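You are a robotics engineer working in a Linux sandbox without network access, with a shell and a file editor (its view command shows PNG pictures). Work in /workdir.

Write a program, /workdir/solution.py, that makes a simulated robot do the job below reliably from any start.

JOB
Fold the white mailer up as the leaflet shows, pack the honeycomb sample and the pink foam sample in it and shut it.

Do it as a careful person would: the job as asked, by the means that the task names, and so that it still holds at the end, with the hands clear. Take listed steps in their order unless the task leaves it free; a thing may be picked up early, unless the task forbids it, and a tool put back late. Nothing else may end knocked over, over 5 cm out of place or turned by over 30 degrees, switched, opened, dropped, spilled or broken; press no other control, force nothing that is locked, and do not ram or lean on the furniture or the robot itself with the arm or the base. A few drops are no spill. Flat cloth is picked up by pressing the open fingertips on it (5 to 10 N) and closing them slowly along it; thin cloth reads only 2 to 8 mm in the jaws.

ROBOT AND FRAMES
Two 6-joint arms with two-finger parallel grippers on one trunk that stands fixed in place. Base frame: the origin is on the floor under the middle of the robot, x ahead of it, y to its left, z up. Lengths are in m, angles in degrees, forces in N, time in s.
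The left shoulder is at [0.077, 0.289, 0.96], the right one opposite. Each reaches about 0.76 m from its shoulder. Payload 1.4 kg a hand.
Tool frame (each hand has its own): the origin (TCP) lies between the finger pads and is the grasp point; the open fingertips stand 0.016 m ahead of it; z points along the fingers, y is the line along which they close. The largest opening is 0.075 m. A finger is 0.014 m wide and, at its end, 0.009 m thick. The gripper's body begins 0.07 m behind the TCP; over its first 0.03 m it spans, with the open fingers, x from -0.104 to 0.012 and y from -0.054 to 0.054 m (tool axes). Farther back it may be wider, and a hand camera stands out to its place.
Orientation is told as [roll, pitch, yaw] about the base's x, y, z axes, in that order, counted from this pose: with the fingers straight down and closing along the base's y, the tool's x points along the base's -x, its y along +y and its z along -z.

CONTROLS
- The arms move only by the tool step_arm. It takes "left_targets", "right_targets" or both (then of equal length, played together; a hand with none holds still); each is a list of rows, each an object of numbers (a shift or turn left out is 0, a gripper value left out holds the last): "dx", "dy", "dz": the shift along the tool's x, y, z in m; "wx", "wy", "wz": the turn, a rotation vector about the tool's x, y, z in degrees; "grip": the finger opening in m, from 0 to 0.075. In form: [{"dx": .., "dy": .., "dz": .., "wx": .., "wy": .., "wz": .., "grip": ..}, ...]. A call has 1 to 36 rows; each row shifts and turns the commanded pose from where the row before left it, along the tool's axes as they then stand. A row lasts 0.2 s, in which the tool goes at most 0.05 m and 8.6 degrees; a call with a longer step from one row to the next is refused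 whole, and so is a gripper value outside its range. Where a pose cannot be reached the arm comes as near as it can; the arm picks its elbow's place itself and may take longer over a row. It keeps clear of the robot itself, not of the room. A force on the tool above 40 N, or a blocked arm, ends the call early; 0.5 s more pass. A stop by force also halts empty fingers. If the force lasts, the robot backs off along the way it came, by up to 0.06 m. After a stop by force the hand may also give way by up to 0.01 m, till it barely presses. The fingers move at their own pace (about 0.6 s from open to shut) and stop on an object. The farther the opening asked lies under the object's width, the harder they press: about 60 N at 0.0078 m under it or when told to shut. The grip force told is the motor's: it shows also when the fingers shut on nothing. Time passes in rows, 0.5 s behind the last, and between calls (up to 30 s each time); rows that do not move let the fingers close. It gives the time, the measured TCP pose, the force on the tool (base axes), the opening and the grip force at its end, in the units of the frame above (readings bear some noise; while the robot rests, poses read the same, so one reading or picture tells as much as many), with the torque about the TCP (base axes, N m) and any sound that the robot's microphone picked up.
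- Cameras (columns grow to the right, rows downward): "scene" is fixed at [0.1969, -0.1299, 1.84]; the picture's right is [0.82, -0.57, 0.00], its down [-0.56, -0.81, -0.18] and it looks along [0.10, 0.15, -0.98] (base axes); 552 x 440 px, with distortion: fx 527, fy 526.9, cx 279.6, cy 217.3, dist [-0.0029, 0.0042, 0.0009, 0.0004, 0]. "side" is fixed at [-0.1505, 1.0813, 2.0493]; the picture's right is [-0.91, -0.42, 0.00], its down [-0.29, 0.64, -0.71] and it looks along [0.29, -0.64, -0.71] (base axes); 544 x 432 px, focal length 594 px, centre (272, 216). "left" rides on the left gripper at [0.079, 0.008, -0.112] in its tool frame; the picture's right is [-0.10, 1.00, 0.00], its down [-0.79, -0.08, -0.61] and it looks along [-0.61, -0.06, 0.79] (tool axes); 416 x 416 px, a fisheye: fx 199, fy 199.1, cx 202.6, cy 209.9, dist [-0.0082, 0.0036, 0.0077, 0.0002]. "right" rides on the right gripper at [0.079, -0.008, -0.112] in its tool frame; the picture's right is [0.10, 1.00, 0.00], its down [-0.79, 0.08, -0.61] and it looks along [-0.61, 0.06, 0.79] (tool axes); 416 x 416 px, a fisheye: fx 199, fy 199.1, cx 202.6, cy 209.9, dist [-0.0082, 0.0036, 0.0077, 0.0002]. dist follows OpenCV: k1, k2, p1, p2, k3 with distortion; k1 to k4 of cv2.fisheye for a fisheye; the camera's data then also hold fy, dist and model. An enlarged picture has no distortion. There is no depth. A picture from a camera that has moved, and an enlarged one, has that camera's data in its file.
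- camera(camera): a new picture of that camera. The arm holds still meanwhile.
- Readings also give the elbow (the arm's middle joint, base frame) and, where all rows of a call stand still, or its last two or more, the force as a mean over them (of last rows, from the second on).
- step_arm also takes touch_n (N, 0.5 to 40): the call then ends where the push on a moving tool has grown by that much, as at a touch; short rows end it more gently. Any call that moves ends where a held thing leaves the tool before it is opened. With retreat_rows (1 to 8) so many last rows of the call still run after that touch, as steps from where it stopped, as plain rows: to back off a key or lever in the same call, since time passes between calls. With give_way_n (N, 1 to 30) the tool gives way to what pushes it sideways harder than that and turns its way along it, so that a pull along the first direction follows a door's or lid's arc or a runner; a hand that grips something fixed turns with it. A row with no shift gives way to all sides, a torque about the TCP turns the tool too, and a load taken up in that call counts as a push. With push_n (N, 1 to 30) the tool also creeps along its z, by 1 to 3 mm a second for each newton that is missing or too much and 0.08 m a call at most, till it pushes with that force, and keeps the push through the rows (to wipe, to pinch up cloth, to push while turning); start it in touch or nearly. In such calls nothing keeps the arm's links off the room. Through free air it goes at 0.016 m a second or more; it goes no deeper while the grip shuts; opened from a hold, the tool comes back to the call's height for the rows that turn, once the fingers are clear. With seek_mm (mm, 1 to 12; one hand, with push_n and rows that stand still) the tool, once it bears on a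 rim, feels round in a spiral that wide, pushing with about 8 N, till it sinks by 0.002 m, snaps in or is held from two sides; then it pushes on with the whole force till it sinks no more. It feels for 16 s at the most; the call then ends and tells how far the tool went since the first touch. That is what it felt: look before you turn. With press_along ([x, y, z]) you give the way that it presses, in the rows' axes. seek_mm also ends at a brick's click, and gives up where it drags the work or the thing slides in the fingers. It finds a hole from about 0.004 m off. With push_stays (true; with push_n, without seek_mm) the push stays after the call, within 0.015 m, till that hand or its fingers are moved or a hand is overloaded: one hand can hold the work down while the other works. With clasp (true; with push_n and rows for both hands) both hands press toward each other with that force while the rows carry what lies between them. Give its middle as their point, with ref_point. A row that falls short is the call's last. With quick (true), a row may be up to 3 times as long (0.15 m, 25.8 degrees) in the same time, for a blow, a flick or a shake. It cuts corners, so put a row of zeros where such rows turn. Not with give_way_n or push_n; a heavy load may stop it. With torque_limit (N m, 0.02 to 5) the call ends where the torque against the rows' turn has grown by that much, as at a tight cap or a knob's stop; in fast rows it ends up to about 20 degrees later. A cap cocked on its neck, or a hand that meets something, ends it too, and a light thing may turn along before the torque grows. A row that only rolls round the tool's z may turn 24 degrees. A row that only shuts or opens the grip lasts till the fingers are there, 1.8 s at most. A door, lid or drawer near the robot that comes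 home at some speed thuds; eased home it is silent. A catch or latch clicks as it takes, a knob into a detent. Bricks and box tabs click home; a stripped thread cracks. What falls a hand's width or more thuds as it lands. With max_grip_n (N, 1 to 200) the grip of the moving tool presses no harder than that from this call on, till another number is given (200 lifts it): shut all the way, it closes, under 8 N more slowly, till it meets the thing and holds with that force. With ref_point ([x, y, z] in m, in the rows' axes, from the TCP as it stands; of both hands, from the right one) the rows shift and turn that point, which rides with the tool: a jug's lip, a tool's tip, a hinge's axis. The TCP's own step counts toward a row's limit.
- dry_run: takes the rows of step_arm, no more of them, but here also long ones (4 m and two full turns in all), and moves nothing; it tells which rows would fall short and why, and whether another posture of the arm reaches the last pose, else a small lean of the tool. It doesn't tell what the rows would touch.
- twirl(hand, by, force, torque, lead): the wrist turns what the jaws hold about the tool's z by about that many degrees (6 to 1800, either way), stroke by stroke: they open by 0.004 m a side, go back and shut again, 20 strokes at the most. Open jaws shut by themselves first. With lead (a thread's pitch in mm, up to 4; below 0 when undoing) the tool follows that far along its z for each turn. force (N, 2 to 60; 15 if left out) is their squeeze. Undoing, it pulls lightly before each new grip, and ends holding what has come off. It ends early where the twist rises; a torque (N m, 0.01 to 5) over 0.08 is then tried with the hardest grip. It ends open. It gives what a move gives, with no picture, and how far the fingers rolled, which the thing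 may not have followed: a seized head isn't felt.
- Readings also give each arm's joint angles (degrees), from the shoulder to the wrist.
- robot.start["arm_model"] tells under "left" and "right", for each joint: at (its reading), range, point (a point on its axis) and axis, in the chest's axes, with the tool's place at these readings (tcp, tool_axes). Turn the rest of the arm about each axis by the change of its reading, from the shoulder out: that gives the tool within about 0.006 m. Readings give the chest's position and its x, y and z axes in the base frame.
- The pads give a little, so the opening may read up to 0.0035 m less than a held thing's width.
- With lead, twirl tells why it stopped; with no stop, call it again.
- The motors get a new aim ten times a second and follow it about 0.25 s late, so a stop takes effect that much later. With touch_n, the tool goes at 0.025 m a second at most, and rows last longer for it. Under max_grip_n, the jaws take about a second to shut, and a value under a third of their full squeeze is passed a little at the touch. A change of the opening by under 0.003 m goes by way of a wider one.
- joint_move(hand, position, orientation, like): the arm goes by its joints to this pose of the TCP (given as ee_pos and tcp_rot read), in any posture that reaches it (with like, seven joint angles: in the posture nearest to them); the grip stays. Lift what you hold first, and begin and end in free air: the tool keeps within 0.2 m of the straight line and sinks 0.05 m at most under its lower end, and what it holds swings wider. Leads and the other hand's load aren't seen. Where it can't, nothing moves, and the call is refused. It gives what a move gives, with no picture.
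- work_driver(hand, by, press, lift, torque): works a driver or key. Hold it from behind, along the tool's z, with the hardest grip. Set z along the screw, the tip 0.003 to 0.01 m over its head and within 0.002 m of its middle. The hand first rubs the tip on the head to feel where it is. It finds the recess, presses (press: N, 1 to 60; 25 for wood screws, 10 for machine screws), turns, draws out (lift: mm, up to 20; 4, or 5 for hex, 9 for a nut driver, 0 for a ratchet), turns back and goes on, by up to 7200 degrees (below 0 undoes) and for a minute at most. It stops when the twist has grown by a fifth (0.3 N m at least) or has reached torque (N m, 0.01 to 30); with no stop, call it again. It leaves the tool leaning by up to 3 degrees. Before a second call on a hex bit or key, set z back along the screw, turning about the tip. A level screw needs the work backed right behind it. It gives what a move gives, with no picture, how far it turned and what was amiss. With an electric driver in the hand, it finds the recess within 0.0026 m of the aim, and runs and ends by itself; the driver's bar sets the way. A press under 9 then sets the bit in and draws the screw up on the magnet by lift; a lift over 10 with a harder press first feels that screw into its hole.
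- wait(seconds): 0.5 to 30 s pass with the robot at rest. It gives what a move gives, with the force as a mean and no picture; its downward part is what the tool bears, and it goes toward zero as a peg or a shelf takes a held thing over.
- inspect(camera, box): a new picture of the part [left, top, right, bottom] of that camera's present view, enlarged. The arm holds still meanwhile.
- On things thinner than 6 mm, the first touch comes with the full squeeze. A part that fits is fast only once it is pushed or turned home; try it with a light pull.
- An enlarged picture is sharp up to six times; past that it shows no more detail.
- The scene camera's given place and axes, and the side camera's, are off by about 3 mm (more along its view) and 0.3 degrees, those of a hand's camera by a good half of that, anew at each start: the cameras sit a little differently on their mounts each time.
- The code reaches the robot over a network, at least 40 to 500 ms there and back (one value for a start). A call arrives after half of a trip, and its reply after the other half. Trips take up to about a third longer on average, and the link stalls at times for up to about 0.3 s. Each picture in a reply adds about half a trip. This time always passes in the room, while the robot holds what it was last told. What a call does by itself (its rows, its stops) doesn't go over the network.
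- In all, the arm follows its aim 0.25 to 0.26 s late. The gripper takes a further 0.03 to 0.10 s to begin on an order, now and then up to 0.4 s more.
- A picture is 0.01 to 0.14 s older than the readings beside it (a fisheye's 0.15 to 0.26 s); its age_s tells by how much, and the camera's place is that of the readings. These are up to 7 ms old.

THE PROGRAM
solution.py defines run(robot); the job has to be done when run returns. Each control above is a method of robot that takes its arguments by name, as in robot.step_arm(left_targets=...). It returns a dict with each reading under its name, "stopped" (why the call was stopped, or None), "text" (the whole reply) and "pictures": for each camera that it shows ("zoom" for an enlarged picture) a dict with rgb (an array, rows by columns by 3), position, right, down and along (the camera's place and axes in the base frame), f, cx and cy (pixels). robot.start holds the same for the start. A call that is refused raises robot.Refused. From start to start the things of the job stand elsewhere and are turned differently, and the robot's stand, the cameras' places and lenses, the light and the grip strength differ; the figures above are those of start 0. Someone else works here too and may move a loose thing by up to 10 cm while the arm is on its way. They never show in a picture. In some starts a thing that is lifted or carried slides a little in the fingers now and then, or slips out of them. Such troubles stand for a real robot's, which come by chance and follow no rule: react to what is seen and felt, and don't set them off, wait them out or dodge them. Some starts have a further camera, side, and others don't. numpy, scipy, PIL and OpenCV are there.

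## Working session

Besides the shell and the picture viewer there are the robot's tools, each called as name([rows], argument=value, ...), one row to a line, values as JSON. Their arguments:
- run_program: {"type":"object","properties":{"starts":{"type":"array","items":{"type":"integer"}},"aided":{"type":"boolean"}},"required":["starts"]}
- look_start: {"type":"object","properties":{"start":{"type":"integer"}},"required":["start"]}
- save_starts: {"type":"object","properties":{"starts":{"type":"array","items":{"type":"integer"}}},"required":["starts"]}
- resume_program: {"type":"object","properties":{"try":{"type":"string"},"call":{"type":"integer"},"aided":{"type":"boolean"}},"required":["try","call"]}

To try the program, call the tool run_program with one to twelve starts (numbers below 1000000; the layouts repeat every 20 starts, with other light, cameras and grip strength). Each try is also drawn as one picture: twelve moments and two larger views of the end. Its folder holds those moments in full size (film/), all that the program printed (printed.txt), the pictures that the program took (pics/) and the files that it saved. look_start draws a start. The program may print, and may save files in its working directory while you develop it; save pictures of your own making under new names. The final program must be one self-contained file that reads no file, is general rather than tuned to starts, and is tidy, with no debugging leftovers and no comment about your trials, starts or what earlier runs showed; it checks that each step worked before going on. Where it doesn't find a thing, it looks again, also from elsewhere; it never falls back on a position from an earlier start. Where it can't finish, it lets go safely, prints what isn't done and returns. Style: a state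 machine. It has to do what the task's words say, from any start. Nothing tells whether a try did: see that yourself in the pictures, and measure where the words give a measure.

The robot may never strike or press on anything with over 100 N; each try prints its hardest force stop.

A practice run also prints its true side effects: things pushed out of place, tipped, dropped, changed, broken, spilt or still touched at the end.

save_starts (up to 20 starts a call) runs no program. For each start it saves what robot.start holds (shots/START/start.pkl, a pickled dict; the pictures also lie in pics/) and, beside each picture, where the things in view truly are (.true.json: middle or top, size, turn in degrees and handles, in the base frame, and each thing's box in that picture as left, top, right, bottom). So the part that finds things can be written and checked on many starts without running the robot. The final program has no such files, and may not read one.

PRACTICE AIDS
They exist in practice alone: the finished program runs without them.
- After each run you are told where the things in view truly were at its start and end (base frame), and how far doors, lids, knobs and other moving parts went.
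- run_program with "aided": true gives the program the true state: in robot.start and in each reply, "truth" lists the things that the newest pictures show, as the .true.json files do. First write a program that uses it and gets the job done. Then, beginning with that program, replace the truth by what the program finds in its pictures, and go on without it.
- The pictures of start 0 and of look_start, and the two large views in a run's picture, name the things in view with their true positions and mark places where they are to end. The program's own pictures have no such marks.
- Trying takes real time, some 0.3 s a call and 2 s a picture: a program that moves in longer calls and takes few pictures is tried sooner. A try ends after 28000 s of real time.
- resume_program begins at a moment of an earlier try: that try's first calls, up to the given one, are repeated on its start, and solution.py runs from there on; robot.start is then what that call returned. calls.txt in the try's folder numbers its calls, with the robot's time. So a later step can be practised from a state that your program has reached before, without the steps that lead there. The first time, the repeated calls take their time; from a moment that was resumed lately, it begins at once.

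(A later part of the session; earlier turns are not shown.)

```bash
cd /workdir && ls && ls src old && cat src/a_base.py
```

```text
cal.pkl
dd
dry.py
e.py
geo.py
k1.py
kin0.py
lg
lib4.py
mk.py
model.py
off.py
old
opt.py
pics
rect.py
runs
sheet.py
shots
solution.py
src
start0
tab.py
top.py
v
vis0.py
old:
e_close.py
e_ears.py
e_flaps.py
e_front.py
e_front2.py
e_lift.py
e_pry.py
e_roll.py
e_roof.py
e_sides.py
e_stage1.py
e_walls.py
e_wings.py
k2.py
k3.py
k4.py
k5.py
k6.py
k7.py
lib0.py
lib1.py
lib2.py
lib3.py
t1.py
t10.py
t11.py
t12.py
t13.py
t14.py
t15.py
t16.py
t17.py
t2.py
t3.py
t4.py
t5.py
t6.py
t7.py
t8.py
t9.py

src:
a_base.py
c_arm.py
"""Folds the white mailer, packs the two samples into it and shuts it.

The mailer is modelled as hinged panels. Its place and folds are measured by fitting the model's edges to the
pictures, and the same fit, on the flat blank, calibrates the arms and cameras. The job is a state machine in which
each state does one step of the leaflet, measures the result and names the state that follows.

The mailer's frame is in mm: u runs to the right, v toward the lid, z up from the table. The base frame is in m.
"""
from collections import Counter, namedtuple

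import cv2
import numpy as np
from numpy import interp
from scipy.optimize import least_squares
from scipy.spatial.transform import Rotation

TABLE = 0.74
UP = np.array([0.0, 0.0, 1.0])
FINGERS_DOWN = np.diag([-1.0, 1.0, -1.0])
HANDS = ('left', 'right')
SIDE = {'left': -1, 'right': 1}
OTHER = {'left': 'right', 'right': 'left'}


# ---------------------------------------------------------------- geometry

def sind(angle):
    return np.sin(np.radians(angle))


def cosd(angle):
    return np.cos(np.radians(angle))


def norm(v):
    return np.linalg.norm(v, axis=-1)


def unit(v):
    return np.asarray(v, float) / (norm(v)[..., None] + 1e-12)


def rot(vector):
    """Rotation matrix of a rotation vector in radians."""
    return cv2.Rodrigues(np.array(vector, float))[0]


def turn(x=0, y=0, z=0):
    """Rotation matrix of a rotation vector in degrees."""
    return rot(np.radians([x, y, z]))


def rotvec(R):
    return Rotation.from_matrix(R).as_rotvec()


def square_up(columns):
    """The rotation matrix nearest to three rounded axes."""
    u, _, vt = np.linalg.svd(np.array(columns).T)
    return u @ vt


def lean(spin=0, to_u=0, to_v=0):
    """Tool axes in the mailer's frame: fingers down and closing along u, spun, then pointed toward u and v."""
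    return turn(to_v, -to_u) @ turn(z=90 + spin) @ FINGERS_DOWN


class Way(namedtuple('Way', 'p R grip load')):
    """A waypoint: place of the fingertips, tool axes, opening in mm (None keeps it), force and moment to exert."""

    def moved(self, shift):
        return self._replace(p=self.p + shift)

    def raised(self, mm):
        return self.moved(UP * mm / 1000)

    def backed(self, mm):
        return self.moved(-self.R[:, 2] * mm / 1000)

    def opened(self, mm):
        return self._replace(grip=mm)

    def pushing(self, force):
        return self._replace(load=np.r_[force, 0, 0, 0])

    def pressing(self, newtons):
        return self.pushing(-newtons * UP)


def way(p, R, grip=None):
    return Way(np.array(p, float), R, grip, np.zeros(6))


# ---------------------------------------------------------------- the mailer

HALF_CARD = 1.4
Panel = namedtuple('Panel', 'parent pivot axis outline')


def mirrored(outline, u=1, v=1):
    return [(u * a, v * b) for a, b in outline]


def oblong(u0, u1, v0, v1):
    return [(u0, v0), (u1, v0), (u1, v1), (u0, v1)]


def make_panels():
    """The panels as they lie in the flat blank. The base's own fold is its tilt about the back crease."""
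    ear = [(95, 54.8), (139, 54.8), (143, 59), (143, 93), (118, 107.3), (95, 109)]
    wing = [(87.2, 114), (96, 115), (104, 118), (113, 124), (122, 133), (130, 145), (137.3, 156.5),
            (137.3, 187.3), (87.2, 204.5)]
    tuck = [(82.8, 209.9), (82.8, 243), (81.5, 251), (76.5, 258), (69, 263), (61, 264.5)]
    panels = {
        'base': Panel(None, (0, 51.5), (-1, 0), oblong(-98.4, 98.4, -51.5, 51.5)),
        'front': Panel('base', (0, -51.5), (-1, 0), oblong(-95, 95, -110.7, -51.5)),
        'back': Panel('base', (0, 51.5), (1, 0), oblong(-95, 95, 51.5, 110.4)),
        'lid': Panel('back', (0, 110.4), (1, 0), oblong(-87.2, 87.2, 110.4, 209.9)),
        'tuck': Panel('lid', (0, 209.9), (1, 0), tuck + mirrored(tuck, -1)[::-1]),
    }
    for hand, s in SIDE.items():
        for name, parent, u, outline in (
                ('front_ear', 'front', 95, mirrored(ear, 1, -1)),
                ('back_ear', 'back', 95, ear),
                ('outer', 'base', 98.4, oblong(98.4, 157.2, -53.2, 53.2)),
                ('top', f'{hand}_outer', 157.2, oblong(157.2, 164, -49, 49)),
                ('inner', f'{hand}_top', 164, [(164, -49), (222, -46), (222, 46), (164, 49)]),
                ('wing', 'lid', 87.2, wing)):
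            panels[f'{hand}_{name}'] = Panel(parent, (s * u, 0), (0, -s), mirrored(outline, s))
    return panels


PANELS = make_panels()


def panel_frame(name, folds):
    """Rotation and shift that take a panel's points from the flat blank into the mailer's frame."""
    if name is None:
        return np.eye(3), UP * HALF_CARD
    panel = PANELS[name]
    R, t = panel_frame(panel.parent, folds)
    fold = turn(*np.multiply(panel.axis, folds.get(name, 0)))
    pivot = np.array([*panel.pivot, 0])
    return R @ fold, t + R @ (pivot - fold @ pivot)


def on(name, folds, u, v, z=0):
    """Where a point of a panel is under these folds; z counts from the card's middle toward its inner face."""
    R, t = panel_frame(name, folds)
    return R @ [u, v, z] + t


def inward(name, folds):
    """The direction in which a panel moves as it is folded."""
    return panel_frame(name, folds)[0][:, 2]


class Frame:
    """A place on the table (x, y, yaw), with mm as its unit."""

    def __init__(self, pose):
        self.place(pose)

    def place(self, pose):
        self.pose = np.array(pose, float)
        self.origin = np.array([pose[0], pose[1], TABLE])
        self.R = turn(z=pose[2])

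    def point(self, p):
        return self.origin + np.asarray(p, float) @ self.R.T / 1000

    def local(self, p):
        return (p - self.origin) @ self.R * 1000

    def way(self, p, R, grip=None, force=(0, 0, 0), moment=(0, 0, 0)):
        return Way(self.point(p), self.R @ R, grip, np.r_[self.R @ force, self.R @ moment])


class Mailer(Frame):
    def __init__(self, pose, folds=None):
        super().__init__(pose)
        self.folds = dict.fromkeys(PANELS, 0.0) | (folds or {})
```

```bash
cd /workdir && cat src/c_arm.py
```

```text
# ---------------------------------------------------------------- the arms

JOINTS = [0, 1, 3, 4, 5, 6]                             # the readings list a fixed joint too
TIP = np.array([0, 0, 0.016])                           # fingertips in the tool frame
STIFFNESS = np.array([80, 80, 80, 10, 10, 10.0])        # N m per radian of lag behind the command
PLAY = np.radians([0.37, 0.18, 0.05, 0.46, 0.7, 0.6])   # friction, as lag
PLAY_PER_NM = np.radians([0, 0.135, 0.19, 0.35, 0.6, 0])
DROOP = np.radians([0, 0, 0.3, 0, 0.12, 0])
FLEX_PER_NM = np.radians([0, 0.045, 0, 0.4, 0.38, 0])   # give between a motor and its link
SLACK_LOADED = np.radians([0, 0.06, 0, 0.11, 0.11, 0.03])
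SLACK_MOVING = np.radians([0.13, 0.06, 0, 0.04, 0.07, 0.06])
BRISK = dict(step=30, swing=8)


class Trouble(Exception):
    """A step cannot go on as planned."""


def read_pose(reply, hand):
    R = Rotation.from_euler('xyz', reply[hand + '_tcp_rot'], degrees=True).as_matrix() @ FINGERS_DOWN
    return np.array(reply[hand + '_ee_pos']), R


class Arm:
    """Kinematics of one arm, with its calibration and a model of its soft, sticking joints."""

    def __init__(self, start, hand):
        self.hand = hand
        model = start['arm_model'][hand]
        chest, origin = np.array(start['chest axes']).T, np.array(start['chest position'])
        self.zero = np.radians(model['at'])[JOINTS]
        self.limits = np.radians(model['range'])[JOINTS].T
        self.points = np.array(model['point'])[JOINTS] @ chest.T + origin
        self.axes = unit(np.array(model['axis'])[JOINTS] @ chest.T)
        self.tcp = chest @ model['tcp'] + origin, chest @ square_up(model['tool_axes'])
        p, R = read_pose(start, hand)
        lens, view = picture_pose(start['pictures'][hand])
        self.mount = R.T @ (lens - p), R.T @ view
        self.errors = np.zeros(18)      # joint zeros, camera mount (shift, turn), arm's foot (shift, turn)
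        self.heading = np.zeros(6)      # the way each joint moved last
        self.trim = np.zeros(6)
        self.read(start)
        self.restart()

    def read(self, reply):
        self.angles = reply[self.hand + '_joint angles']
        self.q = self.reading(*read_pose(reply, self.hand))
        self.opening = reply[self.hand + '_grip_width'] * 1000

    def reading(self, p, R):
        return self.inverse(p, R, np.radians(self.angles)[JOINTS])[0] - SLACK_MOVING * self.heading

    def restart(self):
        """Takes the present posture as the one wanted, with no load."""
        self.wanted, self.reversal, self.sent = self.q.copy(), self.q.copy(), self.q.copy()
        self.heading, self.load, self.grip = np.zeros(6), np.zeros(6), None
        self.command = self.chain(self.q)[:2]

    def chain(self, q):
        """TCP pose by the readings, and the joints' points and axes."""
        R, t = np.eye(3), np.zeros(3)
        points, axes = np.zeros((6, 3)), np.zeros((6, 3))
        for j in range(6):
            points[j], axes[j] = R @ self.points[j] + t, R @ self.axes[j]
            R = R @ rot(self.axes[j] * (q[j] - self.zero[j]))
            t = points[j] - R @ self.points[j]
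        return R @ self.tcp[0] + t, R @ self.tcp[1], points, axes

    def jacobian(self, q):
        p, R, points, axes = self.chain(q)
        return np.hstack([np.cross(axes, p + R @ TIP - points), axes]).T

    def inverse(self, p, R, q):
        for _ in range(30):
            at, axes_now, points, axes = self.chain(q)
            miss = np.r_[p - at, 0.2 * rotvec(R @ axes_now.T)]
            if norm(miss) < 2e-5:
                break
            J = np.hstack([np.cross(axes, at - points), 0.2 * axes]).T
            step = J.T @ np.linalg.solve(J @ J.T + 1e-5 * np.eye(6), miss)
            q = np.clip(q + step * min(1, 0.4 / np.abs(step).max()), *self.limits)
        return q, norm(miss)

    def weight(self, q):
        """The torque of the links' weight at each joint."""
        p, R, points, axes = self.chain(q)
        torque = np.zeros(6)
        for last, mass, centre in ((1, 1.0, points[2]), (2, 0.6, (points[2] + points[3]) / 2), (3, 0.5, points[4]),
                                   (5, 0.8, p + R @ [-0.035, 0, -0.11])):
            arms = (centre - points)[:last + 1]
            torque[:last + 1] += 9.81 * mass * (axes[:last + 1, 1] * arms[:, 0] - axes[:last + 1, 0] * arms[:, 1])
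        return torque

    def bend(self, q):
        torque = self.weight(q)
        return FLEX_PER_NM * torque + SLACK_LOADED * np.tanh(torque / 0.03)

    def true_tcp(self, bent, errors):
        p, R = self.chain(bent + errors[:6])[:2]
        foot = rot(errors[15:])
        return self.points[0] + errors[12:15] + foot @ (p - self.points[0]), foot @ R

    def tip(self, q=None):
        """True place of the fingertips and the tool's axes."""
        q = self.q if q is None else q
        p, R = self.true_tcp(q + self.bend(q), self.errors)
        return p + R @ TIP, R

    def lens(self, bent, errors):
        """True place and axes of the hand's camera."""
        p, R = self.true_tcp(bent, errors)
        return p + R @ (self.mount[0] + errors[6:9]), R @ rot(errors[9:12]) @ self.mount[1]

    def posture_in(self, picture):
        lens, view = picture_pose(picture)
        R = view @ self.mount[1].T
        q = self.reading(lens - R @ self.mount[0], R)
        return q + self.bend(q)

    def solve(self, p, R, seed=None):
        """Readings at which the fingertips are truly at this pose, and by how much they would miss it."""
        seed = self.wanted if seed is None else seed
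        foot = rot(self.errors[15:])
        tcp = self.points[0] + foot.T @ (p - R @ TIP - self.errors[12:15] - self.points[0])
        q, miss = self.inverse(tcp, foot.T @ R, seed + self.errors[:6])
        return q - self.errors[:6] - self.bend(q), miss

    def reaches(self, ways):
        """Whether these waypoints can be reached in turn, clear of the joints' ends."""
        q = self.wanted
        for target in ways:
            q, miss = self.solve(target.p, target.R, q)
            if miss > 1e-3 or np.min([q - self.limits[0], self.limits[1] - q]) < 0.1 or q[2] < 0.6:
                return False
        return True

    def aim(self, q, load):
        """The pose to command so that the joints come to q while the fingertips exert this load."""
        moved = q - self.reversal
        going = (moved * self.heading > 0) | (np.abs(moved) > 0.001)
        self.heading[going], self.reversal[going] = np.sign(moved[going]), q[going]
        self.wanted, self.load = q, load
        torque = self.jacobian(q).T @ load
        play = PLAY + PLAY_PER_NM * np.abs(torque - self.weight(q))
        lead = play * self.heading - DROOP + self.trim + torque / STIFFNESS
        self.sent = np.clip(q + lead, self.limits[0] + 0.01, self.limits[1] - 0.01)
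        return self.chain(self.sent)[:2]

    def force_for(self, shift):
        """The force at the fingertips that bends the joints by this shift."""
        J = self.jacobian(self.q)[:3]
        return np.linalg.solve(J / STIFFNESS @ J.T + 0.001 * np.eye(3), shift)


class Rig:
    """Moves both arms along waypoints."""

    def __init__(self, robot):
        self.robot = robot
        self.arms = {hand: Arm(robot.start, hand) for hand in HANDS}
        self.clicks = 0

    def call(self, control, **arguments):
        try:
            reply = getattr(self.robot, control)(**arguments)
        except self.robot.Refused as refusal:
            raise Trouble(f'{control} was refused: {refusal}') from refusal
        if 'left_ee_pos' in reply:
            for arm in self.arms.values():
                arm.read(reply)
        self.clicks += 'click' in reply['text']
        return reply

    def wait(self, seconds):
        self.call('wait', seconds=seconds)

    def resend(self):
        """Sets the commanded poses outright; rows count from them, and a stop resets them."""
        for hand, arm in self.arms.items():
            p, R = arm.command
            angles = Rotation.from_matrix(R @ FINGERS_DOWN).as_euler('xyz', degrees=True)
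            self.call('joint_move', hand=hand, position=p.tolist(), orientation=angles.tolist(), like=list(arm.angles))
            arm.grip = None

    def restart(self):
        for arm in self.arms.values():
            arm.restart()
        self.resend()

    def rows_to(self, hand, pose, grip, count):
        arm = self.arms[hand]
        (p0, R0), (p, R) = arm.command, pose
        twist = rotvec(R0.T @ R) / count
        rows = [dict(zip(('dx', 'dy', 'dz', 'wx', 'wy', 'wz'),
                         np.r_[(R0 @ rot(twist * i)).T @ (p - p0) / count, np.degrees(twist)].tolist()))
                for i in range(count)]
        if grip is not None and grip != arm.grip:
            rows[0]['grip'], arm.grip = float(grip) / 1000, grip
        arm.command = pose
        return rows

    def rows_needed(self, hand, pose):
        p0, R0 = self.arms[hand].command
        return max(1, int(np.ceil(max(norm(pose[0] - p0) / 0.048, norm(rotvec(R0.T @ pose[1])) / 0.146))))

    def send(self, plan, rest):
        """Plays a list of {hand: (commanded pose, grip)}. Card that yields in the jaws counts as lost and ends a
        call; the move then goes on from there."""
        done = stops = 0
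        while done < len(plan):
            rows, source = {hand: [] for hand in plan[0]}, []
            while done < len(plan):
                count = max(self.rows_needed(hand, pose) for hand, (pose, _) in plan[done].items())
                if source and len(source) + count + rest > 36:
                    break
                for hand, (pose, grip) in plan[done].items():
                    rows[hand] += self.rows_to(hand, pose, grip, count)
                source += [done] * count
                done += 1
            still = [{}] * (rest if done == len(plan) else 0)
            reply = self.call('step_arm', **{hand + '_targets': rows[hand] + still for hand in rows})
            if reply['stopped']:
                stops += 1
                if 'held' not in reply['stopped'] or stops > 4:
                    raise Trouble(reply['stopped'])
                row = next(int(word) for word in reply['stopped'].split() if word.isdigit())
                done = source[min(row, len(source)) - 1]
                for hand, (pose, _) in plan[max(done - 1, 0)].items():
                    self.arms[hand].command = pose
                self.resend()
            elif 'out of reach' in reply['text']:
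                raise Trouble('a pose was out of reach')

    def move_both(self, paths, step=20, swing=5, rest=2):
        """Moves the hands together, at most step mm and swing degrees a row, and rests some rows at the end."""
        plan = []
        for i in range(max(map(len, paths.values()))):
            legs, count = {}, 1
            for hand, path in paths.items():
                arm, end = self.arms[hand], path[min(i, len(path) - 1)]
                p, R = arm.tip(arm.wanted)
                twist = rotvec(R.T @ end.R)
                legs[hand] = p, R, arm.load, twist, end
                count = max(count, norm(end.p - p) * 1000 / step, np.degrees(norm(twist)) / swing,
                            norm((end.load - arm.load)[:3]) / 3)
            for k in np.linspace(0, 1, int(np.ceil(count - 0.01)) + 1)[1:]:
                plan.append({})
                for hand, (p, R, load, twist, end) in legs.items():
                    arm = self.arms[hand]
                    q, _ = arm.solve(p + (end.p - p) * k, R @ rot(twist * k))
                    plan[-1][hand] = arm.aim(q, load + (end.load - load) * k), end.grip
        self.send(plan, rest)

    def move(self, hand, *path, **pace):
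        self.move_both({hand: path}, **pace)

    def settle(self, hand, within=1.5):
        """Works off what friction has left of a move through free air."""
        arm = self.arms[hand]
        for _ in range(2):
            if norm(arm.tip()[0] - arm.tip(arm.wanted)[0]) * 1000 < within:
                break
            miss = arm.wanted - arm.q
            short = (np.abs(miss) > 0.002) & (miss * arm.heading > 0)
            past = (np.abs(miss) > 0.002) & ~short
            arm.trim[short] += miss[short]
            arm.heading[past], arm.trim[past] = np.sign(miss[past]), 0
            self.send([{hand: (arm.aim(arm.wanted, arm.load), None)}], 2)
        arm.trim[:] = 0

    def follow(self, hand, way_at, stations, most, within, step=5):
        """Pushes along a path against a springy load, adding force (up to most) wherever the fingers lag."""
        arm, extra = self.arms[hand], np.zeros(3)
        for station in stations:
            for _ in range(4):
                target = way_at(station)
                force = target.load[:3] + extra
                force *= min(1, most / (norm(force) + 1e-9))
                self.move(hand, target.pushing(force), step=step)
                miss = target.p - arm.tip()[0]
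                extra = force - target.load[:3] + 0.6 * arm.force_for(miss)
                if norm(miss) * 1000 < within:
                    break
```

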